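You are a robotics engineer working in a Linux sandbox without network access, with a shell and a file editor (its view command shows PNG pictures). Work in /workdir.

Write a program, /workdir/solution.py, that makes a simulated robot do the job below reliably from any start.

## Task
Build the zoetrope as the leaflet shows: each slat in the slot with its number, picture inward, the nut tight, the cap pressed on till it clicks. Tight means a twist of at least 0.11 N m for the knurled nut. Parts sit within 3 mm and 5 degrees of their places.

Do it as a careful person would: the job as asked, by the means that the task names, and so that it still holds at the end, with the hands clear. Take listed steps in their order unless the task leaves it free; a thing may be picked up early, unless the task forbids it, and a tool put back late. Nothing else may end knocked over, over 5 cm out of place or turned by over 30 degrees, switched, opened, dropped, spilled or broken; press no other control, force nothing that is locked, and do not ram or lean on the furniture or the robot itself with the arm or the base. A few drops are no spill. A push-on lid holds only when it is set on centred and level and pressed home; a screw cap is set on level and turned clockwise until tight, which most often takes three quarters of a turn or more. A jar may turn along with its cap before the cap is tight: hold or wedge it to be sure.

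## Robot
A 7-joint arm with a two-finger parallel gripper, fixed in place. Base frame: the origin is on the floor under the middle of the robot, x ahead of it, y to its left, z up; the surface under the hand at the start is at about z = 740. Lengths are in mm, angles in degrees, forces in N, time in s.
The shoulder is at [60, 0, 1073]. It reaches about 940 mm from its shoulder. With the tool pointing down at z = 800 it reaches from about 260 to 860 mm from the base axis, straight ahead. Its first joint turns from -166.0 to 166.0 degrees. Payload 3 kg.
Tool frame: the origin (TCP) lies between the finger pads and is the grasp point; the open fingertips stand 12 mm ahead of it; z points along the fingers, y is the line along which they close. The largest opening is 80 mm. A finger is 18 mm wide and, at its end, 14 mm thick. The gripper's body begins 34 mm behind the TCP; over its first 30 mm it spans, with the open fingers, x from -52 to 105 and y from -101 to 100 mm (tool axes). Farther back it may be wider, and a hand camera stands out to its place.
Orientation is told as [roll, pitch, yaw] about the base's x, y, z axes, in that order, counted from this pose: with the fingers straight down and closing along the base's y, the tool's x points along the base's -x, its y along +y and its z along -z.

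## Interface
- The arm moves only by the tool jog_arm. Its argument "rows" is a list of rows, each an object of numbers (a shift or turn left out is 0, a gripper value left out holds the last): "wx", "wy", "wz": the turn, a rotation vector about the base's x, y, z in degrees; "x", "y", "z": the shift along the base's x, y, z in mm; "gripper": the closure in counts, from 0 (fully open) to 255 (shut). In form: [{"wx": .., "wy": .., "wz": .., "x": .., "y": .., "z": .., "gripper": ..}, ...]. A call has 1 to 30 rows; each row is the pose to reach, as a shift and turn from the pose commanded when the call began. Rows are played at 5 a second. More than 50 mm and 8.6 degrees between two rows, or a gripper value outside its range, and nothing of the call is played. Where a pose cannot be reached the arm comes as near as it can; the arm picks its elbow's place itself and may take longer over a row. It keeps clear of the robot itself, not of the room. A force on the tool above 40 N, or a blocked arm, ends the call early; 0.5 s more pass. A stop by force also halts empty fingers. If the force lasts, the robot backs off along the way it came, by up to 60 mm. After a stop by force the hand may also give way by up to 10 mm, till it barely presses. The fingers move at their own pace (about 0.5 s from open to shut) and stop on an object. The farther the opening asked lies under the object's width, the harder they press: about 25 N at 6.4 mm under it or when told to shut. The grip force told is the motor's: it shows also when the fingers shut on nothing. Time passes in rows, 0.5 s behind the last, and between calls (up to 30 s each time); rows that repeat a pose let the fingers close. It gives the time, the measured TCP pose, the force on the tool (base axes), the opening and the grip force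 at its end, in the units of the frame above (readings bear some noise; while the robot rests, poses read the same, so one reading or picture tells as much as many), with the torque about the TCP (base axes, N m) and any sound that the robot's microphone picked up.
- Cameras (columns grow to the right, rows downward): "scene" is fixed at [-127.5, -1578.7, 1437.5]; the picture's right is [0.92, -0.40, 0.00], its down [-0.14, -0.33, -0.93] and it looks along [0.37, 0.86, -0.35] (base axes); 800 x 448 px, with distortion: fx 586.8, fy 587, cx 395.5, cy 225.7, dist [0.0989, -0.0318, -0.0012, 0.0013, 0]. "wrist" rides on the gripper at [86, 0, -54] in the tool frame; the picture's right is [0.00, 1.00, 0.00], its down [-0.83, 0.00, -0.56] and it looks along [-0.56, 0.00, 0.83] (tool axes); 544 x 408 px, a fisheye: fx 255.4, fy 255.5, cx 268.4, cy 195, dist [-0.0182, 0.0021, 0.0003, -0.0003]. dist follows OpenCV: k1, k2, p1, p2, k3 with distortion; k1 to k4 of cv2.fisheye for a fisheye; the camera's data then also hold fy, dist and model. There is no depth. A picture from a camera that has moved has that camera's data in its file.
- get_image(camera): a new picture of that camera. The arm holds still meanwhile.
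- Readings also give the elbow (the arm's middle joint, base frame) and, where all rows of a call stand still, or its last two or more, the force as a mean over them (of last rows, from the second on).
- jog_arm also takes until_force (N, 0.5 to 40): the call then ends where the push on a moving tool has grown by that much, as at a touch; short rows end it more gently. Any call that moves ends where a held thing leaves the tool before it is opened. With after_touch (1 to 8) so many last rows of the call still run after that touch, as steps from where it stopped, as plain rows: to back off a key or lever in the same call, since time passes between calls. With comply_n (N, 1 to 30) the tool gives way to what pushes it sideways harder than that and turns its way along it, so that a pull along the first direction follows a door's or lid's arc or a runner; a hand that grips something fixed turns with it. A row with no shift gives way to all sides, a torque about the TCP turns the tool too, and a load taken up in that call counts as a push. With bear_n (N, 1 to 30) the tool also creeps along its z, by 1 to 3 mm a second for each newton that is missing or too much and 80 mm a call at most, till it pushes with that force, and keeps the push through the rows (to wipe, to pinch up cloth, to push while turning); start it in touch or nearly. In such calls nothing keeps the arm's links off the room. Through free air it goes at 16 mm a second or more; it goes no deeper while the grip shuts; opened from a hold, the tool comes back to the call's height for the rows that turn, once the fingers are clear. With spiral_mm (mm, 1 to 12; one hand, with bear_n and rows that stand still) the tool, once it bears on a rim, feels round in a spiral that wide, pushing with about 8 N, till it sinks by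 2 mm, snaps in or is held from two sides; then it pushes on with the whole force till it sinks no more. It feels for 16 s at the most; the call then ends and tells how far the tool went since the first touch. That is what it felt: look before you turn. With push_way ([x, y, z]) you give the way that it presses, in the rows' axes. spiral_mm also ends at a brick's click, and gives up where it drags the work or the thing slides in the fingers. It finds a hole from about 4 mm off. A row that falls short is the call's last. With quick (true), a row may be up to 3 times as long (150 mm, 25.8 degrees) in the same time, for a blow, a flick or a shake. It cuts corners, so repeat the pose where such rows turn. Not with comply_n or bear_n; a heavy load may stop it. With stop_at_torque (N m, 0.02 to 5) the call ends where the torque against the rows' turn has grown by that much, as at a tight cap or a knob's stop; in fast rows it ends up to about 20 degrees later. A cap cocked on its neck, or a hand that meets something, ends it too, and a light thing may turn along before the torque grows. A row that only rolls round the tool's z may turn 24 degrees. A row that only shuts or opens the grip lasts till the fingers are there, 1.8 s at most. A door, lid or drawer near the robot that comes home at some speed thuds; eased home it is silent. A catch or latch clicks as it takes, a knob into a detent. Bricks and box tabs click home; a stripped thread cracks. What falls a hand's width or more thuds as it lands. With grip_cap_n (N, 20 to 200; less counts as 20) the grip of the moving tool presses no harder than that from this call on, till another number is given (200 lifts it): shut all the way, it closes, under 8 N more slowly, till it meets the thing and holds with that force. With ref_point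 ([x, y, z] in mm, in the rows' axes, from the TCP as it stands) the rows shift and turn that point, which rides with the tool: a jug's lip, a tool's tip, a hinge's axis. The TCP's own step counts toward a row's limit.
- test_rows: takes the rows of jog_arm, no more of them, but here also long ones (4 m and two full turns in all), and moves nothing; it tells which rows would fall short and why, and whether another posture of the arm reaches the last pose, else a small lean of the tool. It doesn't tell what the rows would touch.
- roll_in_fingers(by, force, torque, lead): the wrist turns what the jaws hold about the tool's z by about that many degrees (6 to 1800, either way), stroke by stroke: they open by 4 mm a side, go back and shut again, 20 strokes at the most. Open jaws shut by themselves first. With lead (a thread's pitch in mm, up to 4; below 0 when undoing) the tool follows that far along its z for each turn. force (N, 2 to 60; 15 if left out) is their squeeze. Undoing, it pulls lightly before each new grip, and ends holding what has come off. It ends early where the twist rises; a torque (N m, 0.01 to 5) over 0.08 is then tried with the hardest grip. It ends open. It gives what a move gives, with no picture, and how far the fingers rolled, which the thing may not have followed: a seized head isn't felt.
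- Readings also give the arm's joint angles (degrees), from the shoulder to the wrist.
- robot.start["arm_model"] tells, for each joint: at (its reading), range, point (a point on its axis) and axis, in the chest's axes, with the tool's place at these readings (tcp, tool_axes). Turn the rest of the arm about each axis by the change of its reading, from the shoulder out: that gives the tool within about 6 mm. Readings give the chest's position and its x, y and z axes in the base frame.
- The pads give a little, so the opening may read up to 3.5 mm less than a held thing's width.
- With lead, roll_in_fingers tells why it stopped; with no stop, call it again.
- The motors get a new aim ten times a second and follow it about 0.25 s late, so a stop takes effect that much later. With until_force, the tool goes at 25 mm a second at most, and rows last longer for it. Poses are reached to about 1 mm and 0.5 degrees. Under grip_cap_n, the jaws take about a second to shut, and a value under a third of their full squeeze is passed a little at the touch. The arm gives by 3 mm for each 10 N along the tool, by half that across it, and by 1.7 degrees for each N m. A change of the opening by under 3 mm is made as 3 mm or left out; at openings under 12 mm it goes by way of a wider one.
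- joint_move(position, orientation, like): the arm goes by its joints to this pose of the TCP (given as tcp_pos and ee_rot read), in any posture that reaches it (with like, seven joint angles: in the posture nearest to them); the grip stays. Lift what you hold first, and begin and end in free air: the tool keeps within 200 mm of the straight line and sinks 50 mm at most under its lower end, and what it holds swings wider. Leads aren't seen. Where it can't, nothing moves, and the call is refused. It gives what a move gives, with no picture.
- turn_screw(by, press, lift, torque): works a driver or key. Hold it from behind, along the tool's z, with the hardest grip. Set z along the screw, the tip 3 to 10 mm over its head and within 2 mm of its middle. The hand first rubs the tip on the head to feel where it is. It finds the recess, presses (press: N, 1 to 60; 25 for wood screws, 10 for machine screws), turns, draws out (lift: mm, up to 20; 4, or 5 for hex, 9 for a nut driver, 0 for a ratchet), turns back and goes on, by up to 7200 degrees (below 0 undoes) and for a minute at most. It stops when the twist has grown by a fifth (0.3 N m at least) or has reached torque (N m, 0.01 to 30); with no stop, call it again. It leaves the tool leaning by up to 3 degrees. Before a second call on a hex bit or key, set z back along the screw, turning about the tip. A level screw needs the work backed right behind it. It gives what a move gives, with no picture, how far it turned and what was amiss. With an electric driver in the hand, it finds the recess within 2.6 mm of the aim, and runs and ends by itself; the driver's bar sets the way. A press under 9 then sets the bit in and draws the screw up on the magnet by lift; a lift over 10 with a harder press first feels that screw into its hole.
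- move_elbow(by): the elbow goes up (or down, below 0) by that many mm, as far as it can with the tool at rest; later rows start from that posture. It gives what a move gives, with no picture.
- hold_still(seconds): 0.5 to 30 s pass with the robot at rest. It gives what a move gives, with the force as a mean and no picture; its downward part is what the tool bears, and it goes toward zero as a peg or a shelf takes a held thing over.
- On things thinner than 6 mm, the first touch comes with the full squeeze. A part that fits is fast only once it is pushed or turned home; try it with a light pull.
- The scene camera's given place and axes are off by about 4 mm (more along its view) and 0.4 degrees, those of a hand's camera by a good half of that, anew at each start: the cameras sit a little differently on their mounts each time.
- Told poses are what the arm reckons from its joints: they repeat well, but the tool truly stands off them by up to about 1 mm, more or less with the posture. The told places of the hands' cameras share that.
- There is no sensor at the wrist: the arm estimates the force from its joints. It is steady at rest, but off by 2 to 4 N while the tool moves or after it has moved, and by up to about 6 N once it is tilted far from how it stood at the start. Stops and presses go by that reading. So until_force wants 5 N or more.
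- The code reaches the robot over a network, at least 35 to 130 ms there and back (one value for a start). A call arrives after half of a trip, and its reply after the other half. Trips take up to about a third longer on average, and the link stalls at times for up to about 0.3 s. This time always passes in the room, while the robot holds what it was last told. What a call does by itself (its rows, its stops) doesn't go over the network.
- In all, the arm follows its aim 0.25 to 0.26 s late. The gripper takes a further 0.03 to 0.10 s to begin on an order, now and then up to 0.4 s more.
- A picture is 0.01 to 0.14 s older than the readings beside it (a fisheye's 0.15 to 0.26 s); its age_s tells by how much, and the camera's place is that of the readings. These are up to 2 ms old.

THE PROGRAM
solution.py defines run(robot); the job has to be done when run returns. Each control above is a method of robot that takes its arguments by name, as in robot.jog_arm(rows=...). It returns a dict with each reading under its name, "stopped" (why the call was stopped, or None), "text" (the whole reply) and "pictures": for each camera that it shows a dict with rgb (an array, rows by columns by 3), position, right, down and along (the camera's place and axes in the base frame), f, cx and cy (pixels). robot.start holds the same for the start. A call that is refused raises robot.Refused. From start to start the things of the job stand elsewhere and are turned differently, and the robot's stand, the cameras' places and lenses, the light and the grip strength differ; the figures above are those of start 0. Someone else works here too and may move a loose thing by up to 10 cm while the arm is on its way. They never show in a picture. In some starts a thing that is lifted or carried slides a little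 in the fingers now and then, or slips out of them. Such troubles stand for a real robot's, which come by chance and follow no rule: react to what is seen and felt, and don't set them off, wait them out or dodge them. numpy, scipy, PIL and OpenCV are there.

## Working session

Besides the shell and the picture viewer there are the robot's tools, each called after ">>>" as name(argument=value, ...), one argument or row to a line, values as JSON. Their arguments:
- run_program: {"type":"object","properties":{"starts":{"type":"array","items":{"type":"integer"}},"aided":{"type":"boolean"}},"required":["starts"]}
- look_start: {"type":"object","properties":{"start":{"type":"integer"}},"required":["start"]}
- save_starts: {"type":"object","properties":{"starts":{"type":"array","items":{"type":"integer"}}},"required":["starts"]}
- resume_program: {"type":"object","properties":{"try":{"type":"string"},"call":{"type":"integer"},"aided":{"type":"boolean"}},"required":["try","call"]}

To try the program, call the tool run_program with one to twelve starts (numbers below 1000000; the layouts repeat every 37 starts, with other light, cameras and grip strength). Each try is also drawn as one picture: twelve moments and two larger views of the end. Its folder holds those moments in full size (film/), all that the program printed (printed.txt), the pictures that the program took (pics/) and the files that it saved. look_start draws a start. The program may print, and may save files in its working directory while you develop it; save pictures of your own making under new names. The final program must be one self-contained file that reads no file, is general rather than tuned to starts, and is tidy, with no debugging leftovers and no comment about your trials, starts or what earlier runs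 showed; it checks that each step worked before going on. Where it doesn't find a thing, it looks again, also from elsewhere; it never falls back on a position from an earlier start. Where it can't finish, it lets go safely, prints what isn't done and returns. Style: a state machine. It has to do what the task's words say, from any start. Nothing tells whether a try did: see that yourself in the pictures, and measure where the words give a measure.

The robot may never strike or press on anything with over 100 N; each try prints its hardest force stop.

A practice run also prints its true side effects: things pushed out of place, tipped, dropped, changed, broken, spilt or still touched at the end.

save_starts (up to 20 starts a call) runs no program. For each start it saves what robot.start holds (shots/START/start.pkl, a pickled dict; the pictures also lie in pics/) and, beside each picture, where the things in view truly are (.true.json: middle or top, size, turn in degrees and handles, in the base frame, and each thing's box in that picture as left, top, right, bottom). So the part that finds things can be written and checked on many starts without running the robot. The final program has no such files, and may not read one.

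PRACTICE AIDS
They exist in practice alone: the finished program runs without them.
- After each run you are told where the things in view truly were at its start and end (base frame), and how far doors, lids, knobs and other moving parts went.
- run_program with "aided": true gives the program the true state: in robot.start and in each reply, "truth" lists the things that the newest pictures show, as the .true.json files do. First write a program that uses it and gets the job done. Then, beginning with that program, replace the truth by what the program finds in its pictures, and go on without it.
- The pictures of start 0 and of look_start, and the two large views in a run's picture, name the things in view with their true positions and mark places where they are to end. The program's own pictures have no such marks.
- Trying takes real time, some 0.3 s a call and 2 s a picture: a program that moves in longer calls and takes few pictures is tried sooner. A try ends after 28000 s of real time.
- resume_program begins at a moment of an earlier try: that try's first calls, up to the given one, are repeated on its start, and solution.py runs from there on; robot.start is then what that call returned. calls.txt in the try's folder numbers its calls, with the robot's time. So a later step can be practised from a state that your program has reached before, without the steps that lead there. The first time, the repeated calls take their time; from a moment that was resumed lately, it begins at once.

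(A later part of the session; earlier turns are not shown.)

```bash
cd /workdir; cat src/15_kit.py; cat src/30_arm.py
```

```text
# ---------------------------------------------------------------- the kit
#
# Each thing has its own frame, with z up from the middle of its underside and x to its front. In that frame it tells
#   points:  points on its surface, to keep clear of;
#   outline: points on its edges, their tangents, and which of them show from an eye;
#   skin:    patches of its surface, as points, normals as long as their areas, and paints (see paint_evidence);
#   rests:   the turns from upright with which it may be laid on the bench, the best first;
#   tips:    the tilts from those at which it may be let go;
#   flips:   the half turns about its middle that leave its outline as it is;
#   stances: the tilts at which it comes to rest on a level, if it is round;
#   grips:   the ways to take hold of it;
#   rise:    how far the hand has to go straight up from there.

def join(*pieces):
    return tuple(np.concatenate(column) for column in zip(*pieces))


def circle_edge(radius, z, count, shows=True):
    return ring(radius, z, count), np.cross(UP, ring(1, 0, count)), np.broadcast_to(shows, count)


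def line_edge(points, tangent, shows=True):
    return points, np.broadcast_to(tangent, points.shape), np.broadcast_to(shows, len(points))


def wall_view(eye, radius, z, count):
    """How squarely the eye looks at a round wall, at each point of a ring on it."""
    return (unit(eye - ring(radius, z, count)) * ring(1, 0, count)).sum(1)


def wall_edges(eye, radius, low, high):
    """The two lines along which a round wall turns away from the eye."""
    distance = max(radius, np.hypot(*eye[:2]))
    graze, heights = np.degrees(np.arccos(radius / distance)), lattice(0, 0, np.arange(low + 2, high - 1, 2))
    return join(*(line_edge(radius * heading(bearing_of(eye) + by) + heights, UP, abs(eye[2] - low) < 4 * distance)
                  for by in (graze, -graze)))


def patches(points, normals, area, paint=0):
    return points, np.broadcast_to(normals * area / len(points), points.shape), np.full(len(points), paint)


def wall_patches(radius, low, high):
    return join(*(patches(ring(radius, z, 14), ring(1, 0, 14), 2 * np.pi * radius * (high - low) / 3)
                  for z in np.interp([0.1, 0.5, 0.9], [0, 1], [low, high])))


def posed(outline, *poses):
    """The outline of things that stand at these poses within a frame."""
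    def together(eye):
        pieces = (outline(pose.local(eye)) for pose in poses)
        return join(*((pose.world(points), tangents @ pose.axes.T, shows)
                      for pose, (points, tangents, shows) in zip(poses, pieces)))
    return together


class Thing:
    name = ""
    slots = ()
    rests = flips = (0 * UP,)
    stances = ()
    tips = (0, 12, -12, 24, -24)
    rise = 45

    @cached_property
    def box(self):
        return np.stack([self.points.min(0), self.points.max(0)], 1).reshape(1, 6)

    @cached_property
    def middle(self):
        return self.box[0, 5] / 2 * UP

    @cached_property
    def straight(self):
        """The grips from straight above."""
        return [grip for grip in self.grips if grip.cost == 0]

    def lying(self, spot, axes):
        """Its pose with these axes, its middle over a spot, and its lowest point as high as that."""
        return Pose(spot - at(axes @ self.middle, (self.points @ axes[2]).min()), axes)


class Round(Thing):
    """A small turned part with a hole through it, which is the same either way up."""
    rests = flips = (0 * UP, 180 * SIDE)
    tips = tuple(range(-36, 37, 6))
    stances = (0, 90)
    slides = True

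    def __init__(self, name, tint, radius, height, hole, grip, bevel=0.1):
        self.name, self.tint = name, tint
        self.radius, self.height, self.hole, self.grip, self.bevel = radius, height, hole, grip, bevel

    @cached_property
    def points(self):
        return np.concatenate([ring(r, z) for r in (3, self.radius) for z in (0, self.height)])

    def rim(self, eye, radius, z, up):
        """The edge of a face that looks up or down."""
        return circle_edge(radius - self.bevel, z, 40, (wall_view(eye, radius, z, 40) > 0) | (up * (eye[2] - z) > 0))

    def bore(self, eye):
        return join(circle_edge(self.hole, self.height, 20, eye[2] > self.height),
                    circle_edge(self.hole, 0, 20, eye[2] < 0))

    def outline(self, eye):
        r, h = self.radius, self.height
        return join(self.rim(eye, r, 0, -1), self.rim(eye, r, h, 1), wall_edges(eye, r, 0, h), self.bore(eye))

    @cached_property
    def skin(self):
        r, h = self.radius, self.height
        return join(wall_patches(r, 0, h), *(patches(ring(0.75 * r, z, 14), up * UP, np.pi * r * r)
                                             for z, up in ((0, -1), (h, 1))))

    @cached_property
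    def grips(self):
        """Straight from above; leaning or off its middle, to reach farther; or from any side, to stand it up again."""
        width, slip = 2 * self.radius, min(6.5, self.height / 2 - 1)
        grips = []
        for yaw, lean, off in product(np.arange(0, 360, 7.5), (0, 10, -10, 16, -18, 20, 24, 28, 32, 36, 44),
                                      (0, slip, -slip)):
            straight = lean == 0 and off == 0
            true = straight or self.slides
            grips.append(Grip(off * heading(yaw) + self.grip * UP, tool_axes(yaw, lean), width + 14, width,
                              15 * (not straight) + 30 * (not true) + abs(lean) + 2 * abs(off), true))
        grips += [Grip(slip * heading(yaw) + (self.grip + 4.5) * UP, tool_axes(yaw, 30), width + 14, width, 130)
                  for yaw in np.arange(0, 360, 3.75)]
        for yaw, lean in product(range(0, 360, 15), range(-180, 180, 3)):
            tilt = min(abs(wrap(lean + rest[1] - 12)) for rest in self.rests)
            grips.append(Grip(self.middle, tool_axes(yaw, lean), width + 14, width, 150 + 6 * max(tilt - 36, 0)))
        return grips


class Fastener(Round):
    """A part for the spindle's tip, which has to be the right way up; from its head it is first laid on its side."""
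    rests = flips = Thing.flips
    tips = (*Round.tips, 90, -90, 96, -96, 102, -102, 108, -108, 180)
    stances = (0, 90, 180)
    slides = False


class Nut(Fastener):
    """A knurled disc with a boss under it."""
    stances = (*Fastener.stances, 42)
    BOSS, NECK, UNDERSIDE = 7, 4, 6.5

    def outline(self, eye):
        r, low, high = self.radius, self.UNDERSIDE, self.height
        points, tangents, shows = join(self.rim(eye, self.BOSS, 0, -1), wall_edges(eye, self.BOSS, 0, self.NECK))
        passing = points + (eye - points) * ((low - points[:, 2:]) / (eye[2] - points[:, 2:] + 1e-9))
        boss = points, tangents, shows & ((eye[2] < low) | (np.hypot(*passing.T[:2]) > r))
        return join(self.rim(eye, r, low, -1), self.rim(eye, r, high, 1), wall_edges(eye, r, low, high), boss,
                    self.bore(eye))

    @cached_property
    def skin(self):
        r, low = self.radius, self.UNDERSIDE
        return join(wall_patches(r, low, self.height), patches(ring(0.75 * r, self.height, 14), UP, np.pi * r * r),
                    patches(ring(0.75 * r, low, 14), -UP, np.pi * r * r), wall_patches(self.BOSS, 0, low))


class Cap(Fastener):
    """A short tube under a dome."""

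    def outline(self, eye):
        r, centre = self.radius, (self.height - self.radius) * UP
        sight = unit(eye - centre)
        side = unit(np.cross(UP, sight))
        round_it = ring(1, 0, 40) @ np.array([side, np.cross(sight, side), sight])
        dome = centre + r * round_it, np.cross(sight, round_it), round_it[:, 2] > -0.01
        return join(self.rim(eye, r, 0, -1), wall_edges(eye, r, 0, centre[2]),
                    circle_edge(self.hole, 0, 20, eye[2] < 0), dome)

    @cached_property
    def skin(self):
        r, wall = self.radius, self.height - self.radius
        domes = (ring(np.sqrt(1 - z * z), z, 14) for z in (0.17, 0.5, 0.87))
        return join(wall_patches(r, 0, wall), patches(ring(0.75 * r, 0, 14), -UP, np.pi * r * r),
                    *(patches(r * dome + wall * UP, dome, 2 * np.pi * r * r / 3) for dome in domes))


class Disk(Round):
    """The drum's slotted floor with its hub; its x points to slot 1."""
    rests = flips = Thing.flips
    tips, stances = Thing.tips, Thing.stances
    RADIUS, FLOOR, RIM, SLOTS = 100.5, 6.2, 14.7, 87.9
    face = np.concatenate([ring(radius, 6.2) for radius in range(20, 82, 6)])

    @cached_property
    def points(self):
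        return np.concatenate([ring(r, z) for r, z in ((self.RADIUS, 0), (self.RADIUS, self.RIM), (91, self.RIM),
                                                       (82, self.RIM), (self.radius, self.height), (self.radius, 12))])

    @cached_property
    def slots(self):
        return [upright(self.SLOTS * heading(out) + self.FLOOR * UP, out + 180) for out in range(0, -360, -30)]

    def floor(self, eye, turned, filled):
        """Points along twelve rays on its floor, and which are hidden by neither the hub nor a filled slot's slat."""
        angle, radius = (m.ravel() for m in np.meshgrid(turned - 30 * np.arange(12), np.arange(34, 76, 4.0)))
        points = radius[:, None] * heading(angle) + self.FLOOR * UP
        sight = (eye - points) / np.linalg.norm((eye - points)[:, :2], axis=1, keepdims=True)
        to_axis = -(points * sight)[:, :2].sum(1)
        miss = radius ** 2 - to_axis ** 2
        hidden = (to_axis > 0) & (miss < self.radius ** 2) & (to_axis * sight[:, 2] < 75)
        wall = points + (to_axis + np.sqrt(self.SLOTS ** 2 - miss))[:, None] * sight
        for slot in filled:
            _, side, up = slot.local(wall).T
            hidden |= (wall[:, :2] @ slot.place[:2] > 0) & (abs(side) < 24) & (up < Slat.HEIGHT + 4)
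        return points, heading(angle), ~hidden

    def outline(self, eye, filled=()):
        """The dark lines between the sectors of its floor."""
        return self.floor(eye, 15, filled)


class Foot(Thing):
    name = "foot"
    RADIUS, EDGE, TOP, SHOULDER, SPINDLE = 67, 8.3, 22, 112, 137
    points = np.concatenate([ring(RADIUS, EDGE), ring(45, 15), ring(22, TOP),
                             *(ring(4, z) for z in range(SPINDLE, TOP, -8))])

    def outline(self, eye):
        return circle_edge(self.RADIUS, self.EDGE, 120, wall_view(eye, self.RADIUS, self.EDGE, 120) < 0)


class Hoop(Thing):
    name, tint = "hoop", "red"
    rise = 80
    INNER, OUTER, SKIRT, HEIGHT = 83.4, 98.2, 98.5, 14
    points = np.concatenate([ring(INNER, HEIGHT), ring(91, HEIGHT), ring(SKIRT, HEIGHT), ring(SKIRT, 0)])
    skin = join(patches(ring(86, HEIGHT, 24), UP, 4200), patches(ring(96, HEIGHT, 24), UP, 4200),
                patches(ring(SKIRT, 6, 24), ring(1, 0, 24), 8700))

    def outline(self, eye):
        wall_shows = wall_view(eye, self.OUTER, self.HEIGHT, 90) > -0.1 * unit(eye)[2]
        far = -wall_view(eye, self.INNER, self.HEIGHT, 90)
        return join(circle_edge(self.OUTER, self.HEIGHT, 90, ~wall_shows), circle_edge(self.SKIRT, 0, 90, wall_shows),
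                    circle_edge(self.INNER, self.HEIGHT, 90, (far < 0.1) | (far > 0.8)),
                    circle_edge(self.SKIRT - 1, 0, 90, far > 0.85))

    @cached_property
    def grips(self):
        width = self.OUTER - self.INNER
        return [Grip((self.INNER + width / 2) * heading(out) + 17 * UP, tool_axes(out + 90 * side, lean), 34, width,
                     2 * abs(lean), True) for out, side, lean in product(range(0, 360, 15), (1, -1), (0, 20))]


class Slat(Thing):
    """A picture slat: black, with a white panel on its front that bears a ball of its own hue."""
    rests = (90 * SIDE, -90 * SIDE, 90 * FRONT, -90 * FRONT, 0 * UP)
    flips = (0 * UP, 180 * FRONT, 180 * SIDE, 180 * UP)
    rise = 110
    WIDTH, THICK, HEIGHT, PANEL_BOTTOM, PANEL_TOP = 41, 5, 96, 22, 65.5
    HUES = np.array([2, 16, 32, 50, 80, 127, 169, 194, 228, 268, 306, 341])
    points = lattice([-THICK / 2, THICK / 2], np.linspace(-WIDTH / 2, WIDTH / 2, 7), np.linspace(0, HEIGHT, 11))

    def __init__(self, number):
        self.number, self.name, self.hue = number, f"slat {number}", self.HUES[number - 1]
        self.ball = np.array([self.THICK / 2, 0, 32.5 + 21.7 * np.sin(np.pi * (number - 1) / 12)])

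    @cached_property
    def skin(self):
        """Its front, its back with a small pale numeral near the foot, and its rims."""
        x, y, across = self.THICK / 2, self.WIDTH / 2, [-16, -6, 6, 16]
        return join(patches(lattice(x, across, [4, 10, 92]), FRONT, 850),
                    patches(lattice(x, [-16, 16], [70, 77, 85]), FRONT, 500),
                    patches(lattice(x, [-14, 14], [26, 35, 44, 53, 61]), FRONT, 900, paint=1),
                    patches(lattice(x, [-14, 0, 14], 17), FRONT, 300, paint=2),
                    patches(self.ball + lattice(0, [-4, 4], [-4, 4]), FRONT, 900, paint=2),
                    patches(lattice(-x, [-16, 16], np.arange(4, 93, 11)), -FRONT, 2200),
                    patches(lattice(-x, 0, [4, 48, 72, 92]), -FRONT, 1200),
                    patches(lattice(-x, [-2, 2], [21, 24, 27]), -FRONT, 300, paint=1),
                    *(patches(lattice(0, side * y, [4, 33, 63, 92]), side * SIDE, 300) for side in (1, -1)),
                    *(patches(lattice(0, [-16, 16], z), up * UP, 130) for z, up in ((0, -1), (self.HEIGHT, 1))))

    def outline(self, eye):
        """The edges of its box that part a face in sight from a hidden one."""
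        half, pieces = np.array([self.THICK, self.WIDTH, self.HEIGHT]) / 2, []
        for along, count in enumerate((3, 7, 10)):
            run, others = np.eye(3)[along], np.delete(np.eye(3), along, 0)
            for signs in product((1, -1), repeat=2):
                faces = signs * (others @ (eye - self.middle)) > others @ half
                points = self.middle + half * (signs @ others + np.linspace(-1, 1, count + 2)[1:-1, None] * run)
                pieces.append(line_edge(points, run, faces.sum() == 1))
        return join(*pieces)

    @classmethod
    def head(cls, eye):
        """The outline of its black head while it stands."""
        across, down, back = np.arange(-16, 17, 4), cls.HEIGHT - np.arange(3, 28, 4), -np.sign(eye[0]) * cls.THICK / 2
        sides = (line_edge(lattice(back if side * eye[1] > cls.WIDTH / 2 else -back, side * cls.WIDTH / 2, down), UP)
                 for side in (1, -1))
        return join(line_edge(lattice(back, across, cls.HEIGHT), SIDE),
                    line_edge(lattice(cls.THICK / 2, across, cls.PANEL_TOP), SIDE, eye[0] > 30), *sides)

    @cached_property
    def grips(self):
        """By its faces, leaning in its plane; or, for when it has fallen, by its edges from the front or the back."""
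        leans, depths = (0, 8, -8, 16, -16, 22, -22, 30, 38, 45, -45, -60, 89), ((8, 0), (4, 4), (-3, 60))
        faces = [Grip(np.array([0, off, self.HEIGHT - depth]), tool_axes(90 * side, lean), 22, self.THICK,
                      abs(lean) + 30 * (abs(lean) > 22) + abs(off) + cost, True)
                 for side, lean, off, (depth, cost) in product((1, -1), leans, (0, 10, -10), depths)]
        slants, heights = (-48, -56, -68, -89, 72, 89, -115), (68, 82, 90, 48, 28, 6)
        edges = [Grip(height * UP - 9 * tool_axes(yaw, lean)[:, 2], tool_axes(yaw, lean), self.WIDTH + 18, self.WIDTH,
                      60 + abs(height - 68) / 2 + abs(abs(lean) - 50) / 4)
                 for yaw, lean, height in product((0, 180), slants, heights)]
        return faces + edges

    @cached_property
    def pinches(self):
        """Grips on its very top, which may lean across it, with the opening that just cages it."""
        poses = ((tool_axes(90 * side, 0, roll), np.radians(roll))
                 for side, roll in product((1, -1), (0, 10, -10, 20, -20, 28, -28)))
        return [Grip((self.HEIGHT - 3) * UP - 8 * axes[:, 2], axes, 24, 6.2 * np.cos(roll) + 6 * abs(np.sin(roll)),
                     2 * abs(np.degrees(roll))) for axes, roll in poses]


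class Rack(Thing):
    name = "rack"
    FLOOR, RIM = 6, 19
    points = lattice(np.linspace(-28, 28, 5), np.linspace(-160, 160, 41), RIM)
    slots = [upright(place) for place in lattice(0, np.arange(-130, 131, 52), FLOOR)]


class Leaflet(Thing):
    """The leaflet on its easel; its frame stands in the middle of its lower edge."""
    name = "leaflet"
    WIDTH = 420
    points = np.concatenate([*(lattice(-z / np.sqrt(3), np.linspace(-210, 210, 54), z) for z in range(0, 271, 10)),
                             lattice(np.arange(-195, 0, 15), np.linspace(-210, 210, 28), 3)])


COLUMN = Round("column", "brown", 18, 36, 4.1, grip=26, bevel=0.9)
BEARING = Round("bearing", "grey", 15, 10, 3.9, grip=13.5)
DISK = Disk("disk", "brown", 16, 34, 3.8, grip=28)
COLLAR = Round("collar", "grey", 12, 9, 4.0, grip=13.5)
NUT = Nut("nut", "brass", 14, 14, 3.1, grip=13.5, bevel=0.3)
CAP = Cap("cap", "red", 9, 18, 3.0, grip=16)
FOOT, HOOP, LEAFLET, RACKS = Foot(), Hoop(), Leaflet(), (Rack(), Rack())
STACK = (COLUMN, BEARING, DISK, COLLAR, NUT, CAP)
SLATS = tuple(Slat(number) for number in range(1, 13))
ORDER = (*STACK, *SLATS, HOOP)

# Each thing's place in the zoetrope: what carries it, and its pose on that.
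HOMES = {**{part: (FOOT, upright(z * UP)) for part, z in zip(STACK, (22, 58, 68, 102, 113, 128))},
         **{slat: (DISK, slot) for slat, slot in zip(SLATS, DISK.slots)},
         HOOP: (DISK, upright((Disk.FLOOR + Slat.HEIGHT + 3 - Hoop.HEIGHT) * UP))}


# ---------------------------------------------------------------- the arm

class Chain:
    """The arm's kinematics, from the model that the robot tells at the start."""

    def __init__(self, start):
        model = start["arm_model"]
        chest = Pose(np.array(start["chest position"], float), np.array(start["chest axes"], float).T)
        self.rest = np.array(model["at"], float)
        self.limits = np.array(model["range"], float)
        self.points = chest.world(np.array(model["point"], float))
        self.axes = unit(np.array(model["axis"], float) @ chest.axes.T)
        self.tool = chest.carry(Pose(np.array(model["tcp"], float), np.array(model["tool_axes"], float).T))
        self.shoulder = self.points[1]
        self.cross = np.array([np.cross(np.eye(3), axis) for axis in self.axes])

    def forward(self, joints):
        """The tool's pose, and each joint's point and axis."""
        spin, shift = np.eye(3), np.zeros(3)
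        points, axes = np.empty((7, 3)), np.empty((7, 3))
        for i, a in enumerate(np.radians(joints - self.rest)):
            points[i], axes[i] = spin @ self.points[i] + shift, spin @ self.axes[i]
            k = self.cross[i]
            spin = spin @ (np.eye(3) + np.sin(a) * k + (1 - np.cos(a)) * k @ k)
            shift = points[i] - spin @ self.points[i]
        return Pose(spin @ self.tool.place + shift, spin @ self.tool.axes), points, axes

    def azimuth(self, point):
        return bearing_of(point - self.shoulder)

    def polar(self, reach, azimuth, z):
        return at(self.shoulder + reach * heading(azimuth), z)

    def spans(self, pose):
        """Whether the wrist of this pose lies within the stretched arm's length."""
        x, y, z = pose.local(self.shoulder) + 207 * UP
        return np.hypot(z, np.hypot(x, y) - 88) < 717.5

    def solve(self, pose, near=None):
        """Elbow-up joint angles for a pose, or None if it is out of reach."""
        if not self.spans(pose):
            return None
        if near is None:
            azimuth = self.azimuth(pose.world(-207 * UP))
            near = [azimuth, 20, 0, 110, 0, 45, wrap(azimuth - bearing_of(pose.axes[:, 1]) + 135) - 45]
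        joints = np.array(near, float)
        for _ in range(40):
            tool, points, pivots = self.forward(joints)
            miss = np.r_[pose.place - tool.place, 200 * np.radians(turn_between(tool.axes, pose.axes)),
                         -30 * np.radians(joints[2])]
            if np.linalg.norm(miss[:6]) < 0.3 and abs(miss[6]) < 3:
                break
            slope = np.vstack([np.cross(pivots, tool.place - points).T, 200 * pivots.T, 30 * np.eye(7)[2]])
            step = np.degrees(np.linalg.solve(slope.T @ slope + 20 * np.eye(7), slope.T @ miss))
            joints += step * min(1.0, 25 / (np.abs(step).max() + 1e-9))
            joints[3] = max(joints[3], 33.0)
        else:
            return None
        margin = np.array([50, 4, 4, 1, 4, 4, 5])
        inside = (joints > self.limits[:, 0] + margin) & (joints < self.limits[:, 1] - margin)
        return joints if inside.all() else None


def straight_way(start, goal, step=25.0, swing=6.0, rest=0):
    """Poses at most step mm and swing degrees apart, with rows of rest at the end."""
    shift, spin = goal.place - start.place, turn_between(start.axes, goal.axes)
    count = int(max(1, np.ceil(np.linalg.norm(shift) / step), np.ceil(np.linalg.norm(spin) / swing)))
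    shares = [i / count for i in range(1, count + 1)] + [1.0] * rest
    return [Pose(start.place + s * shift, turn(s * spin) @ start.axes) for s in shares]


class Arm:
    """Moves in absolute poses: tool is the pose last read, aim the pose last commanded."""

    def __init__(self, robot):
        self.robot = robot
        self.chain = Chain(robot.start)
        self.errors = np.zeros(9)
        self.heard = ""
        self._note(robot.start)
        self.aim = self.tool

    def _note(self, reply):
        roll, lean, yaw = reply["ee_rot"]
        self.reply = reply
        self.tool = Pose(np.array(reply["tcp_pos"], float), tool_axes(yaw, lean, roll))
        self.joints = np.array(reply["joint angles"], float)
        self.moment = np.array(reply["moment"], float)
        self.gap = float(reply["finger_gap"])
        self.heard += "".join(line for line in reply.get("text", "").splitlines() if line.startswith("heard"))
        return reply

    @property
    def heard_click(self):
        return "snap" in self.heard or "click" in self.heard

    def _ask(self, control, **arguments):
        try:
            return self._note(getattr(self.robot, control)(**arguments))
        except self.robot.Refused as refusal:
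            raise Setback(f"{control} was refused: {refusal}") from refusal

    def call(self, control, **arguments):
        """A control that leaves the commanded pose where the tool ends up."""
        self._ask(control, **arguments)
        self.aim = self.tool
        return self.reply

    def play(self, poses, opening=None, **options):
        """Plays poses as rows; tells whether all of them were reached."""
        for first in range(0, len(poses), 30):
            rows = []
            for pose in poses[first:first + 30]:
                values = np.r_[pose.place - self.aim.place, turn_between(self.aim.axes, pose.axes)]
                rows.append(dict(zip(("x", "y", "z", "wx", "wy", "wz"), map(float, values))))
                if opening is not None:
                    rows[-1]["gripper"] = int(round(255 * (1 - min(opening, 80) / 80)))
            reply = self._ask("jog_arm", rows=rows, **options)
            if reply["stopped"] or "out of reach" in reply["text"]:
                self.aim = self.tool
                return False
            self.aim = Pose(pose.place, pose.axes)
        return True

    def follow(self, poses, opening=None):
        """Plays poses through which nothing should be in the way."""
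        if not self.play(poses, opening):
            raise Setback(f"a move ended early: {self.reply['stopped'] or 'out of reach'}")

    def rows_to(self, goal, **pace):
        return straight_way(self.aim, goal, **pace)

    def line(self, goal, opening=None, **pace):
        self.follow(self.rows_to(goal, **pace), opening)

    def through(self, poses):
        self.follow([row for start, goal in zip([self.aim, *poses], poses) for row in straight_way(start, goal, 40)])

    def lift(self, by, **pace):
        self.line(self.aim.raised(by), **pace)

    def feel(self, goal, force, step=2.0):
        """Goes towards a pose; tells whether it met something on the way."""
        return not self.play(self.rows_to(goal, step=step), until_force=force)

    def wipe(self, goal, force):
        """Slides over to a pose while bearing down on what the fingers touch."""
        rows = self.rows_to(replace(goal, place=at(goal.place, self.aim.place[2])), step=6, swing=4)
        self.play(rows, bear_n=force, push_way=[0, 0, -1])
        self.aim = self.tool

    def fingers(self, opening, rows=3):
        self.play([self.aim] * rows, opening)

    def swing_to(self, goal, joints):
        """A move by the joints, which also sets the elbow right; where that is refused, rows go the same way."""
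        angles = Rotation.from_matrix(goal.axes @ TOOL_DOWN).as_euler("xyz", degrees=True)
        try:
            self.call("joint_move", position=goal.place.tolist(), orientation=angles.tolist(), like=joints.tolist())
        except Setback:
            for passed in np.linspace(self.joints, joints, int(np.abs(joints - self.joints).max() / 12) + 2)[1:-1]:
                self.line(self.chain.forward(passed)[0])
            self.line(goal, rest=1)
        if self.reply["stopped"] or np.linalg.norm(self.tool.place - goal.place) > 6:
            raise Setback(f"a swing ended early: {self.reply['stopped'] or 'out of reach'}")
        self.aim = Pose(goal.place, goal.axes)

    def settle(self, seconds=0.5):
        self._ask("hold_still", seconds=seconds)

    def look(self):
        self.settle()
        picture = self.robot.get_image(camera="wrist")["pictures"]["wrist"]
        return View(Shot(picture, self.tool, self.gap), self.errors)
```

```bash
cd /workdir; cat src/10_head.py; cat src/75_pilot.py; cat src/50_edges.py; cat dev/rec.py; cat dev/ed.py; cat dev/off.py
```

```text
"""Builds the zoetrope of the leaflet, guided by the wrist camera and by touch.

Order: column, bearing, disk, collar, nut, cap, slats 1 to 12, hoop.
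Lengths are in mm and angles in degrees, in the robot's base frame.
"""
from collections import Counter
from contextlib import nullcontext, suppress
from copy import copy
from dataclasses import dataclass, replace
from enum import Enum, auto
from functools import cached_property, partial
from itertools import islice, product

import cv2
import numpy as np
from scipy.optimize import least_squares, linear_sum_assignment
from scipy.signal import fftconvolve
from scipy.spatial import cKDTree
from scipy.spatial.transform import Rotation


class Setback(Exception):
    """A step did not work out and may be tried again."""


class Lost(Setback):
    """A thing does not show where it was."""

    def __init__(self, thing):
        super().__init__(f"the {thing.name} is not where it was")
        self.thing = thing


class GiveUp(Exception):
    """The job cannot be finished."""


# ---------------------------------------------------------------- geometry

FRONT, SIDE, UP = np.eye(3)
TOOL_DOWN = np.diag([-1.0, 1.0, -1.0])


def turn(vector):
    return Rotation.from_rotvec(vector, degrees=True).as_matrix()


def turn_between(start, end):
    return Rotation.from_matrix(end @ start.T).as_rotvec(degrees=True)


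def angle_between(start, end):
    return float(np.degrees(np.arccos(np.clip(((start * end).sum() - 1) / 2, -1, 1))))


def heading(angle):
    a = np.radians(angle)
    return np.stack([np.cos(a), np.sin(a), np.zeros_like(a, float)], -1)


def bearing_of(vector):
    return float(np.degrees(np.arctan2(vector[1], vector[0])))


def wrap(angle):
    return (angle + 180) % 360 - 180


def unit(vectors):
    return vectors / (np.linalg.norm(vectors, axis=-1, keepdims=True) + 1e-9)


def at(point, z):
    return np.array([point[0], point[1], z], float)


def apart(a, b):
    return float(np.hypot(a[0] - b[0], a[1] - b[1]))


def ring(radius, z, count=None):
    count = count or int(radius) + 6
    return radius * heading(np.arange(count) * 360 / count) + z * UP


def lattice(xs, ys, zs):
    return np.stack(np.meshgrid(xs, ys, zs), -1).reshape(-1, 3).astype(float)


def tool_axes(yaw, lean=0.0, roll=0.0):
    """The tool pointing down; a positive lean raises its camera side."""
    return Rotation.from_euler("xyz", [roll, lean, yaw], degrees=True).as_matrix() @ TOOL_DOWN


@dataclass(frozen=True, eq=False)
class Pose:
    """A place with three axes, which stand as columns."""
    place: np.ndarray
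    axes: np.ndarray

    @property
    def facing(self):
        return bearing_of(self.axes[:, 0])

    @property
    def tilt(self):
        return float(np.degrees(np.arccos(np.clip(self.axes[2, 2], -1, 1))))

    def world(self, points):
        return self.place + points @ self.axes.T

    def local(self, points):
        return (points - self.place) @ self.axes

    def carry(self, other):
        """A pose that is told in this frame, as seen from outside."""
        return replace(other, place=self.world(other.place), axes=self.axes @ other.axes)

    def relate(self, other):
        """A pose as told in this frame."""
        return replace(other, place=self.local(other.place), axes=self.axes.T @ other.axes)

    def shifted(self, by):
        return replace(self, place=self.place + by)

    def raised(self, by):
        return self.shifted(by * UP)

    def backed(self, by):
        """A pose of the tool, drawn upward between the planes of its pads."""
        return self.shifted(by * unit(UP - self.axes[2, 1] * self.axes[:, 1]))

    def spun(self, by):
        return replace(self, axes=turn(by * UP) @ self.axes)


def upright(place, facing=0.0):
    return Pose(np.array(place, float), turn(facing * UP))


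# ---------------------------------------------------------------- the hand

# Boxes in the tool frame, mirrored in y: x from and to, y from and to, z from and to.
HAND = np.array([[-19, 19, 0, 102, -55, -34], [-25, 25, 0, 102, -100, -55], [-31, 31, 0, 104, -158, -100],
                 [-53, 0, 0, 17, -86, -44], [73, 113, 0, 16, -95, -50], [0, 80, 0, 16, -104, -68]], float)
FINGERS = np.array([[-9, 9, 0, 14.5, -5, 12], [-10, 10, 0, 27, -34, -5]], float)
CAMERA = np.array([86, 0, -54.0])


def box_distance(points, boxes):
    outside = np.maximum(np.maximum(boxes[:, 0::2] - points[:, None], points[:, None] - boxes[:, 1::2]), 0)
    return np.sqrt((outside ** 2).sum(-1).min(initial=1e6))


def box_depth(boxes, axes):
    """How far below the TCP the lowest corner of mirrored boxes lies."""
    x, y, z = -axes[2]
    return ((x * boxes[:, :2]).max(1) + abs(y) * boxes[:, 3] + (z * boxes[:, 4:]).max(1)).max()


def cylinder_distance(points, origin, axis, start, end, radius):
    """The least distance of points from a cylinder that reaches from start to end along an axis."""
    along = (points - origin) @ axis
    off = np.linalg.norm(points - origin - along[:, None] * axis, axis=1)
    return np.hypot(np.maximum(off - radius, 0), along - np.clip(along, start, end)).min(initial=1e3)


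@dataclass(frozen=True, eq=False)
class Grip(Pose):
    """A pose of the tool with its opening, the width it will shut on, and how much it is disliked.

    With a true grip a thing can go straight to its place in the zoetrope.
    """
    opening: float = 80.0
    width: float = 0.0
    cost: float = 0.0
    true: bool = False

    @property
    def fingers(self):
        return FINGERS + np.array([0, 0, 1, 1, 0, 0]) * self.opening / 2

    @classmethod
    def poke(cls, point, yaw, lean=0.0):
        """The shut fingers with their lowest edge on a point."""
        axes = tool_axes(yaw, lean)
        return cls(point - axes @ [-9 * np.sign(lean), 0, 12], axes, 0, 0, abs(lean))

    def holding(self, tool):
        """The pose of a thing that the tool holds with this grip, which is told in the thing's frame."""
        axes = tool.axes @ self.axes.T
        return Pose(tool.place - axes @ self.place, axes)

    def dearer(self, by):
        return replace(self, cost=self.cost + by)

    def over(self, level):
        """The same grip, raised where its fingertips would touch a level."""
        return self.raised(max(0.0, level + 1.2 + box_depth(self.fingers, self.axes) - self.place[2]))


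# ---------------------------------------------------------------- moving clear of things

class Pilot:
    """Chooses poses that the arm reaches with room to spare, and takes it there over the top of things.

    Its load is the thing in the hand with the grip on it, told in that thing's frame.
    """

    def __init__(self, arm, bench):
        self.arm, self.chain, self.bench = arm, arm.chain, bench
        self.load = None

    def room(self, grip, solids):
        """The hand's least distance from the bench and these points; the fingers may come nearer."""
        local = grip.local(solids[np.abs(solids - grip.place).max(1) < 220])
        local[:, 1] = abs(local[:, 1])
        return min(box_distance(local, HAND), 3 * box_distance(local, grip.fingers),
                   grip.place[2] - box_depth(HAND, grip.axes) - self.bench.table)

    def link_room(self, joints, solids):
        """The least distance of the wrist and the forearm from these points."""
        tool, points, pivots = self.chain.forward(joints)
        wrist = points[5]
        near = solids[solids[:, 2] > min(wrist[2], tool.place[2] + 100) - 100]
        return min(cylinder_distance(near, tool.place, tool.axes[:, 2], -290, -105, 45),
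                   cylinder_distance(near, wrist, pivots[5], -50, 135, 52),
                   cylinder_distance(near, wrist + 80 * pivots[5], pivots[4], -180, 0, 50),
                   cylinder_distance(near, wrist, pivots[4], -400, -100, 60),
                   wrist[2] - 70 - self.bench.table)

    def reaches(self, poses, solids=np.zeros((1, 3))):
        for pose in poses:
            joints = self.chain.solve(pose)
            if joints is None or self.link_room(joints, solids) < 5:
                return False
        return True

    def choose(self, grips, without=(), rises=(0,), least=4, accept=lambda grip: True):
        """The least disliked grip that has room and is in reach at all these rises; None if there is none."""
        solids, best = self.bench.solids(without), None
        for grip in sorted(grips, key=lambda grip: grip.cost):
            if best and grip.cost >= best.cost:
                break
            way = [grip.backed(rise) for rise in rises]
            if not all(map(self.chain.spans, way)):
                continue
            room = min(self.room(pose, solids) for pose in (*way, way[0].backed(45), way[0].backed(90)))
            grip = grip.dearer(max(25 - room, 0) ** 2 / 8)
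            if room > least and (not best or grip.cost < best.cost) and self.reaches(way, solids) and accept(grip):
                best = grip
        return best

    def within_reach(self, pose):
        """The nearest pose at this height and azimuth that the arm reaches, spun a little if need be; else None."""
        inward = heading(self.chain.azimuth(pose.place)) * np.sign(550 - apart(pose.place, self.chain.shoulder))
        changes = sorted(product(range(0, 200, 10), (0, 5, -5, 15, -15)), key=lambda by: by[0] + 3 * abs(by[1]))
        poses = (pose.shifted(by * inward).spun(spin) for by, spin in changes)
        return next((pose for pose in poses if self.chain.solve(pose) is not None), None)

    def aloft(self, pose):
        """The nearest pose within reach that is above everything; None if there is none."""
        return self.within_reach(pose.raised(max(0.0, self.clear_height(pose) - pose.place[2])))

    def _climb(self, pose, height):
        """Poses from here up to a height, straight above it as far as the arm's reach allows."""
        way = [pose]
        for z in np.linspace(pose.place[2], height, int(np.ceil((height - pose.place[2]) / 30)) + 1)[1:]:
            way.append(self.within_reach(way[-1].raised(z - way[-1].place[2])))
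            if way[-1] is None:
                return None
        return way

    def clear_height(self, tool):
        """The TCP's height at which the fingers and the load pass over everything but the leaflet."""
        drop = 14.0
        if self.load:
            thing, grip = self.load
            drop = max(drop, tool.place[2] - grip.holding(tool).world(thing.points)[:, 2].min())
        return self.bench.tallest() + drop + 16

    def _swing_is_clear(self, start, end, solids):
        for joints in np.linspace(start, end, int(np.abs(end - start).max() / 4) + 2):
            tool = self.chain.forward(joints)[0]
            room = min(self.room(Grip(tool.place, tool.axes), solids), self.link_room(joints, solids))
            if self.load:
                thing, grip = self.load
                room = min(room, box_distance(grip.holding(tool).local(solids), thing.box))
            if room < 12:
                return False
        return True

    def _route(self, goal):
        """The way up, the joints to swing through and the way down."""
        arm, solids = self.arm, self.bench.solids()
        solids = solids[solids[:, 2] > self.bench.table + 60]
        lowest = max(self.clear_height(arm.aim), self.clear_height(goal), arm.aim.place[2], goal.place[2])
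        for height, via in product(np.arange(lowest, max(1100, lowest + 50), 40), (False, True)):
            up, down = self._climb(arm.aim, height), self._climb(goal, height)
            end = self.chain.solve(down[-1]) if up and down else None
            if end is None:
                continue
            start = self.chain.solve(up[-1], arm.joints)
            stops = [arm.joints if start is None else start, end]
            if via:
                middle = (stops[0] + end) / 2
                stops.insert(1, np.r_[middle[0], -15, 0, 130, 0, 60, middle[6]])
            if all(self._swing_is_clear(a, b, solids) for a, b in zip(stops, stops[1:])):
                return up, stops, down[::-1]
        raise Setback("there is no clear way to the next pose")

    def travel(self, goal):
        """Goes up, swings across and comes down to a grip; empty fingers take its opening on the way."""
        arm = self.arm
        up, stops, down = self._route(goal)
        arm.through(up[1:])
        if not self.load and abs(arm.gap - goal.opening) > 3:
            arm.fingers(goal.opening, 1)
        legs = [joints for a, b in zip(stops, stops[1:])
                for joints in np.linspace(a, b, int(abs(b[0] - a[0]) / 60) + 2)[1:]]
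        for joints in legs[:-1]:
            arm.swing_to(self.chain.forward(joints)[0], joints)
        arm.swing_to(down[0], legs[-1])
        arm.through(down[1:])


# ---------------------------------------------------------------- fitting outlines

def edge_offsets(view, points, normals, reach, lines):
    """How far along its normal each point's sharpest edge (or dark line) lies, and how sharp it is."""
    pixel = np.linalg.norm(points - view.origin, axis=1) / view.focal[0]
    count = int(np.ceil(3 * reach / pixel.min())) + 5
    ticks = np.arange(-count, count + 1) * pixel[:, None] / 3
    line = points[:, None] + ticks[..., None] * normals[:, None]
    along = (unit(np.cross(normals, points - view.origin)) * pixel[:, None])[:, None]
    colours, shown = view.sample(line)
    colours = (colours + view.sample(line + along)[0] + view.sample(line - along)[0]) / 3
    if lines:
        bright = np.log(cv2.GaussianBlur(colours.max(2), (0, 0), 1.5, sigmaY=1e-3) + 10)
        sharp = (bright[:, 8:] + bright[:, :-8]) / 2 - bright[:, 4:-4]
    else:
        colours = cv2.GaussianBlur(colours, (0, 0), 1.5, sigmaY=1e-3)
        change = np.linalg.norm(colours[:, 5:-3] - colours[:, 3:-5], axis=2)
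        sharp = change / (np.linalg.norm(colours, axis=2).mean(1, keepdims=True) + 10)
    ticks, each = ticks[:, 4:-4], np.arange(len(points))
    near = (abs(ticks) <= reach + pixel[:, None] / 2) & shown[:, :-8] & shown[:, 8:]
    peak = (sharp * near)[:, 1:-1].argmax(1) + 1
    before, top, after = (sharp[each, peak + k] for k in (-1, 0, 1))
    bend = np.minimum(before + after - 2 * top, -1e-9)
    offsets = ticks[each, peak] + pixel / 3 * np.clip((before - after) / (2 * bend), -1, 1)
    in_sight = near[:, count - 4]
    return offsets, np.where(in_sight & near[each, peak] & (top >= before) & (top >= after), top, 0.0), in_sight


def robust_solve(slopes, values, weights, scale, spread, expected):
    """Weighted least squares that lets go of outliers and keeps within a spread of what is expected."""
    answer, stiff = np.zeros(slopes.shape[1]), (scale / spread) ** 2
    for width in (4, 2, 1, 1, 1):
        w = weights / (1 + ((values - slopes @ answer) / (width * scale)) ** 2) ** 2
        answer = np.linalg.solve((slopes.T * w) @ slopes + np.diag(stiff), (slopes.T * w) @ values + stiff * expected)
    return answer, values - slopes @ answer


@dataclass
class Fit:
    """A fitted pose, with masks (view by point) of the outline's points in sight and of those on an edge."""
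    pose: Pose
    seen: np.ndarray
    met: np.ndarray

    def share(self, least=12):
        return self.met.sum() / max(self.seen.sum(), least)


# How far a fit may stray, along and about a thing's own axes.
SLIDING = np.array([10, 10, 0.01, 0.01, 0.01, 0.01])
TURNING = np.array([10, 10, 0.01, 0.01, 0.01, 6])
SWIVELLING = np.array([10, 10, 0.01, 0.01, 0.01, 20])
TILTING = np.array([10, 10, 10, 5, 5, 0.01])
FREE = np.array([5, 5, 5, 4, 4, 3.0])
BETWEEN_PADS = np.array([8, 0.3, 8, 0.3, 4, 0.3])


def fit_outline(views, outline, start, spread, reach, lines=False):
    """Moves a thing's outline from a starting pose onto the edges in the pictures."""
    x, pose = np.zeros(6), start
    slack = 0.3 + min(np.linalg.norm(view.origin - start.place) for view in views) / 350
    for reach in np.maximum(reach / np.array([1, 2, 4, 8]), 1.6 * slack):
        slopes, values, weights, seen = [], [], [], []
        for view in views:
            eye = pose.local(view.origin)
            points, tangents, shows = outline(eye)
            normals = unit(np.cross(tangents, points - eye))
            offsets, sharp, in_sight = edge_offsets(view, pose.world(points), normals @ pose.axes.T, reach, lines)
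            slopes.append(np.c_[normals, np.radians(np.cross(points, normals))])
            values.append(offsets)
            weights.append(np.clip(sharp / (0.15 if lines else 0.08), 0, 1) ** 2 * shows)
            seen.append(in_sight & shows)
        slopes, values, weights = map(np.concatenate, (slopes, values, weights))
        step, left = robust_solve(slopes, values, weights, reach / 4, spread, -x)
        x = x + step
        pose = start.carry(Pose(x[:3], turn(x[3:])))
    return Fit(pose, np.array(seen), ((weights > 0.1) & (abs(left) < slack)).reshape(len(views), -1))


def fit_stance(views, part, spot):
    """The best fit of a round part that lies on a level spot in one of its stances."""
    fits = []
    for tilt in part.stances:
        lying = part.lying(0 * UP, turn(tilt * SIDE))
        for way in range(0, 360, 45 if tilt % 180 else 360):
            fit = fit_outline(views, posed(part.outline, lying), upright(spot, way), SWIVELLING, 5)
            fits.append(replace(fit, pose=fit.pose.carry(lying)))
    return max(fits, key=lambda fit: 2 * fit.met.sum() - fit.seen.sum())


def slat_lean(views, slot):
    """How far a slat in the drum leans outward, by the top edge of its white panel; nan where it is not seen."""
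    leans = np.arange(-6.5, 6.6, 0.25)
    edge = lattice(Slat.THICK / 2, np.r_[-17:-10:2, 11:18:2], Slat.PANEL_TOP)
    bands = edge + np.array([-2.6, -1.0, 1.0, 2.6])[:, None, None] * UP
    points = slot.world(np.einsum("lij,bpj->lbpi", turn(-leans[:, None] * SIDE), bands))
    total, weight = 0.0, 0.0
    for view in views:
        squareness = unit(slot.local(view.origin) - edge.mean(0))[0]
        colours, shown = view.sample(points)
        bright = np.log(colours.min(-1) + 10).mean(-1)
        contrast = bright[:, :2].mean(1) - bright[:, 2:].mean(1)
        if squareness > 0.25 and shown.all() and contrast.max() > 0.3:
            total, weight = total + squareness * leans[contrast.argmax()], weight + squareness
    return total / weight if weight else np.nan




# ---- dev only
import pickle, time, traceback, builtins, os
np.set_printoptions(precision=1, suppress=True, linewidth=220)
_log = open('log.txt', 'a')
def print(*a, **k):
    builtins.print(*a, **k, file=_log, flush=True)
class Rec:
    count = 0; truth = []; calls = 0; own = 0; budget = 1500; job = None; skip = False
class OutOfBudget(BaseException): pass
class Proxy:
    """Counts calls, logs stops and sounds."""
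    def __init__(self, robot): self._r = robot; self.start = robot.start; self.Refused = robot.Refused
    def __getattr__(self, name):
        def call(**k):
            Rec.calls += 1; Rec.own += 1
            if Rec.own > Rec.budget: raise OutOfBudget()
            try: o = getattr(self._r, name)(**k)
            except self._r.Refused as e:
                print('   ! refused', Rec.calls, name, str(e)[:200], {a: np.round(b).tolist() for a, b in k.items() if a != 'rows'}); raise
            text = o.get('text', '')
            heard = [l for l in text.split('\n') if 'heard' in l]
            if heard or (o.get('stopped') and ('until_force' not in k or 'left' in o['stopped'] or 'limit' in o['stopped'])) or 'hold nothing' in text or 'out of reach' in text:
                print('   !', Rec.calls, name, 't=%.0f' % o['t'], o['tcp_pos'], o['finger_gap'], (o.get('stopped') or '')[:150], [h[-80:] for h in heard], o['wrist_force'][2], 'reach' * ('out of reach' in text))
            return o
        return call
THINGS = (*ORDER, FOOT, LEAFLET, *RACKS)
def key(t): return None if t is None else THINGS.index(t)
def unkey(k): return None if k is None else THINGS[k]
def pack(b):
    return dict(table=b.table, wood=b.wood, free_spots=b.free_spots, away=[key(t) for t in b.away], done=[key(t) for t in b.done], postponed=[key(t) for t in b.postponed],
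                stands={key(t): (key(h), h.slots.index(p) if h and p in h.slots else (p.place, p.axes)) for t, (h, p) in b.stands.items()})
def unpack(b, d):
    b.table, b.wood, b.free_spots = d['table'], d['wood'], d['free_spots']
    b.away, b.done = {unkey(k) for k in d['away']}, [unkey(k) for k in d['done']]
    b.postponed = {unkey(k) for k in d.get('postponed', [])}
    b.stands = {unkey(t): (unkey(h), unkey(h).slots[p] if isinstance(p, int) else Pose(*p)) for t, (h, p) in d['stands'].items()}
def _rec_look(self):
    self.settle()
    o = self.robot.get_image(camera="wrist")
    Rec.truth = o.get('truth', [])
    pic = o['pictures']['wrist']; job = Rec.job; load = job.pilot.load
    pickle.dump(dict(pic=pic, p=self.tool.place, R=self.tool.axes, gap=self.gap, errors=self.errors, truth=Rec.truth, bench=pack(job.bench), call=Rec.calls,
                     load=load and (key(load[0]), load[1].__dict__)), open('p%03d.pkl' % Rec.count, 'wb'))
    Rec.count += 1
    if load and Rec.truth:
        thing, grip = load; pose = grip.holding(self.tool); mid = pose.world(thing.box[0, 5] / 2 * UP)
        t = min(tr(thing.name.split()[0]), key=lambda t: np.linalg.norm(t['centre'] - mid), default=None)
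        if t:
            off = (t['centre'] - mid) @ self.tool.axes
            if abs(off).max() > 4.5 or t.get('tilt', 0) > 2: print('   HAND', thing.name, 'p', Rec.count - 1, 'off', off, 'tilt', t.get('tilt'), 'gap', self.gap)
    return View(Shot(pic, self.tool, self.gap), self.errors)
Arm.look = _rec_look
def tr(name):
    return [t for t in Rec.truth if name in t['name']]
def dump_state(job):
    load = job.pilot.load
    pickle.dump(dict(bench=pack(job.bench), errors=job.arm.errors, thing=key(job.thing), load=load and (key(load[0]), load[1].__dict__), lost_at=job.lost_at,
                     aim=(job.arm.aim.place, job.arm.aim.axes), dragged=[job.dragged[r] for r in RACKS], upright=job.slats_upright), open('state_%04d.pkl' % Rec.calls, 'wb'))
def resume(robot, run, call):
    d = pickle.load(open('/workdir/runs/%s/state_%04d.pkl' % (run, call), 'rb'))
    first = pickle.load(open('/workdir/runs/%s/start.pkl' % run, 'rb'))
    p = Proxy(robot); p.start = {**first, **{k: v for k, v in robot.start.items() if k != 'arm_model'}}
    job = Rec.job = Job(p); unpack(job.bench, d['bench']); job.arm.errors = d['errors']; job.thing = unkey(d['thing']); job.lost_at = d['lost_at']
    job.pilot.load = d['load'] and (unkey(d['load'][0]), Grip(**d['load'][1])); job.arm.aim = Pose(*d['aim']); job.dragged = dict(zip(RACKS, d['dragged'])); job.slats_upright = d.get('upright', False)
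    Rec.calls = call; pickle.dump(first, open('start.pkl', 'wb'))
    return job
def fresh(robot):
    pickle.dump({k: v for k, v in robot.start.items() if k not in ('pictures', 'truth')}, open('start.pkl', 'wb'))
    Rec.job = Job(Proxy(robot))
    return Rec.job
_step = Job.step
def step(self, state):
    dump_state(self)
    if state in (State.RECOVER, State.SEARCH, State.GIVE_UP, State.POSTPONE): print('  TROUBLE', self.trouble)
    if state is not State.CHOOSE: print('%s %s t=%.0f p=%d c=%d' % (state.name, self.thing and self.thing.name, self.arm.reply['t'], Rec.count, Rec.calls))
    t0 = time.process_time()
    r = _step(self, state)
    if time.process_time() - t0 > 6: print('   slow', state.name, round(time.process_time() - t0))
    return r
Job.step = step
_sink = Hand.sink
def sink(self, mouth, depth, force):
    r = _sink(self, mouth, depth, force)
    if r != depth: print('   sink %.1f of %.1f' % (r, depth), mouth.place, self.arm.reply['wrist_force'])
    return r
Hand.sink = sink
_ml = Job.measure_leans
def ml(self):
    r = _ml(self); print('   leans', np.array(list(r[0].values())), 'p', Rec.count)
    if HOOP in self.bench.done:
        fit = fit_outline(r[1], HOOP.outline, self.bench.home(HOOP).raised(2), TILTING, 7)
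        print('   hoop', fit.pose.place - self.bench.home(HOOP).place, 'tilt %.1f share %.2f' % (fit.pose.tilt, fit.share()))
    return r
Job.measure_leans = ml
_take = Hand.take
def take(self, thing, pose, grip):
    if grip.axes[2, 2] > -0.999 or grip.cost > 15: print('   grip', thing.name, 'tilt %.0f cost %.0f w %.0f' % (180 - grip.tilt, grip.cost, grip.width), grip.true)
    return _take(self, thing, pose, grip)
Hand.take = take
def versus(thing, pose):
    mid = pose.world(thing.middle); t = min(tr(thing.name.split()[0]), key=lambda t: np.linalg.norm(t['centre'] - mid), default=None)
    return '%s tilt %.0f' % (mid.round(), pose.tilt) + (' true tilt %s err %s' % (t.get('tilt'), (mid - t['centre']).round()) if t else '')
_best = Hunt.best
def best(self, guesses, seeds, *a):
    r = _best(self, guesses, seeds, *a); print('   hunt p%d' % Rec.count, ' '.join('%.2f' % v[0] for v in r), versus(self.thing, r[0][1])); return r
Hunt.best = best
_ef = Bench.enter_fallen
def ef(self, thing, pose):
    _ef(self, thing, pose); print('   FOUND', thing.name, self.holder(thing) and self.holder(thing).name, versus(thing, self.pose(thing)))
Bench.enter_fallen = ef
_mh = Scout.measure_held
def mh(self, spin):
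    thing, a = self.pilot.load; _mh(self, spin); b = self.pilot.load[1]; tool = self.arm.tool
    print('   held', (b.holding(tool).place - a.holding(tool).place) @ tool.axes, 'turn %.1f' % angle_between(a.axes, b.axes), versus(thing, b.holding(tool)))
Scout.measure_held = mh
_gu = Job.give_up
def gu(self):
    # dev: go on past a slat that is lost, to see more of the job
    if Rec.skip and self.thing in SLATS and self.thing not in self.bench.done and not self.hand.thing and self.count('skip') < 4:
        print('   SKIP', self.thing.name, [(t['centre'], t['yaw'], t['tilt']) for t in tr('slat') if t.get('tilt', 0) > 5])
        self.bench.done.append(self.thing); self.bench.away.add(self.thing); return State.CHOOSE
    return _gu(self)
Job.give_up = gu
def guarded(f):
    try: f()
    except OutOfBudget: print('OUT OF BUDGET')
    except Exception: print(traceback.format_exc())
    print('END calls', Rec.calls, 'done', len(Rec.job.bench.done))
def run(robot):
    guarded(fresh(robot).run)
_wr = Hand.wring
def wr(self, twist):
    seen = []; _settle = self.arm.settle
    def settle(*a): _settle(*a); seen.append(round(float(self.arm.moment[2]), 2))
    self.arm.settle = settle
    try: r = _wr(self, twist)
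    finally: del self.arm.settle
    print('   twist', r, seen, 'grip', self.arm.reply['grasp_force']); return r
Hand.wring = wr
_cf = Hunt.confirm
def cf(self, guess):
    r = _cf(self, guess); print('   confirm %.2f' % r[0], versus(self.thing, r[1])); return r
Hunt.confirm = cf
_fs = Planner.free_spot
def fs(self, thing, grip):
    r = _fs(self, thing, grip)
    if r: print('   down at', r.place.round(), 'tool tilt %.0f thing tilt %.0f' % (180 - r.tilt, grip.holding(r).tilt))
    return r
Planner.free_spot = fs
import sys
def sub(f, a, b, n=1):
    p='/workdir/src/'+f.replace('.py','')+'.py'; s=open(p).read()
    assert s.count(a)>=1, (f, a)
    assert n==0 or s.count(a)==n, (f, a, s.count(a))
    open(p,'w').write(s.replace(a,b))
def between(f, a, z, b):
    """replace from the start of a up to (not including) z; z None = end of file"""
    p='/workdir/src/'+f.replace('.py','')+'.py'; s=open(p).read()
    assert s.count(a)==1, (f, a, s.count(a)); i=s.index(a); j=len(s) if z is None else s.index(z, i+1)
    open(p,'w').write(s[:i]+b+s[j:])
import sys, os, builtins; sys.path.insert(0,'/workdir/dev')
os.chdir('/workdir/tmp')
exec(open('/workdir/dev/sol.py').read() + open('/workdir/dev/rec.py').read().split('def _rec_look')[0])
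print = builtins.print
from vu import load, save, mont, plane
import glob
np.set_printoptions(precision=2, suppress=True, linewidth=170)
def S(f):
    d = load(f); return Shot(d['pic'], Pose(np.array(d['p']), d['R']), d['gap'])
def draw(v, outline=None, fit=None, i=0, s=1.5, crop=None, pose=None, im=None):
    if im is None: im = cv2.resize(v.shot.picture['rgb'], None, fx=s, fy=s, interpolation=cv2.INTER_CUBIC)
    if outline is None: return im
    pose = pose or fit.pose
    pts, _, shows = outline(pose.local(v.origin))
    Q = (v.pixels(pose.world(pts)) + .5) * s - .5
    for p, a, g in zip(Q, fit.seen[i] if fit else shows, fit.met[i] if fit else shows):
        if a: cv2.circle(im, tuple(p.round().astype(int)), 1, (0, 255, 0) if g else (0, 0, 255), -1)
    if crop:
        c = Q.mean(0).astype(int); im = np.pad(im, ((crop, crop), (crop, crop), (0, 0)))[max(c[1], 0):c[1] + 2 * crop, max(c[0], 0):c[0] + 2 * crop]
    return im
def out(ims, cols, f='a'): save('/workdir/tmp/%s.png' % f, mont(ims, cols))
T = load('/workdir/data/T.pkl')
def true(s, n):
    k = [k for k in T[s] if n in k]
    return T[s][k[0]] if k else []
def surv(s):
    f = '/workdir/data/%d/cal.pkl' % s
    e, t = load(f) if os.path.exists(f) else (np.zeros(9), 740.0)
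    return [View(S(f), e) for f in ['/workdir/data/%d/s%d.pkl' % (s, k) for k in range(11)] if os.path.exists(f)], t
def P(run, i, e=None):
    """run like '033_start0'; picture i"""
    d = load('/workdir/runs/%s/p%03d.pkl' % (run, i))
    v = View(Shot(d['pic'], Pose(np.array(d['p']), d['R']), d['gap']), d['errors'] if e is None else e); v.truth = d['truth']; v.d = d
    return v
class FakeRobot:
    def __init__(self, s): self.start = load('/workdir/shots/%d/start.pkl' % (s % 37))
def job_at(run, i):
    """The job as it stood at picture i of a run."""
    v = P(run, i); job = Job(FakeRobot(0)); job.arm.chain = Chain(load('/workdir/runs/%s/start.pkl' % run))
    unpack(job.bench, v.d['bench']); job.arm.errors = v.d['errors']; job.arm.aim = job.arm.tool = v.shot.tool
    job.pilot.load = v.d['load'] and (unkey(v.d['load'][0]), Grip(**v.d['load'][1]))
    return job
def layout(s):
    job = Job(FakeRobot(s)); unpack(job.bench, load('/workdir/data/%d/bench2.pkl' % s)); return job
```

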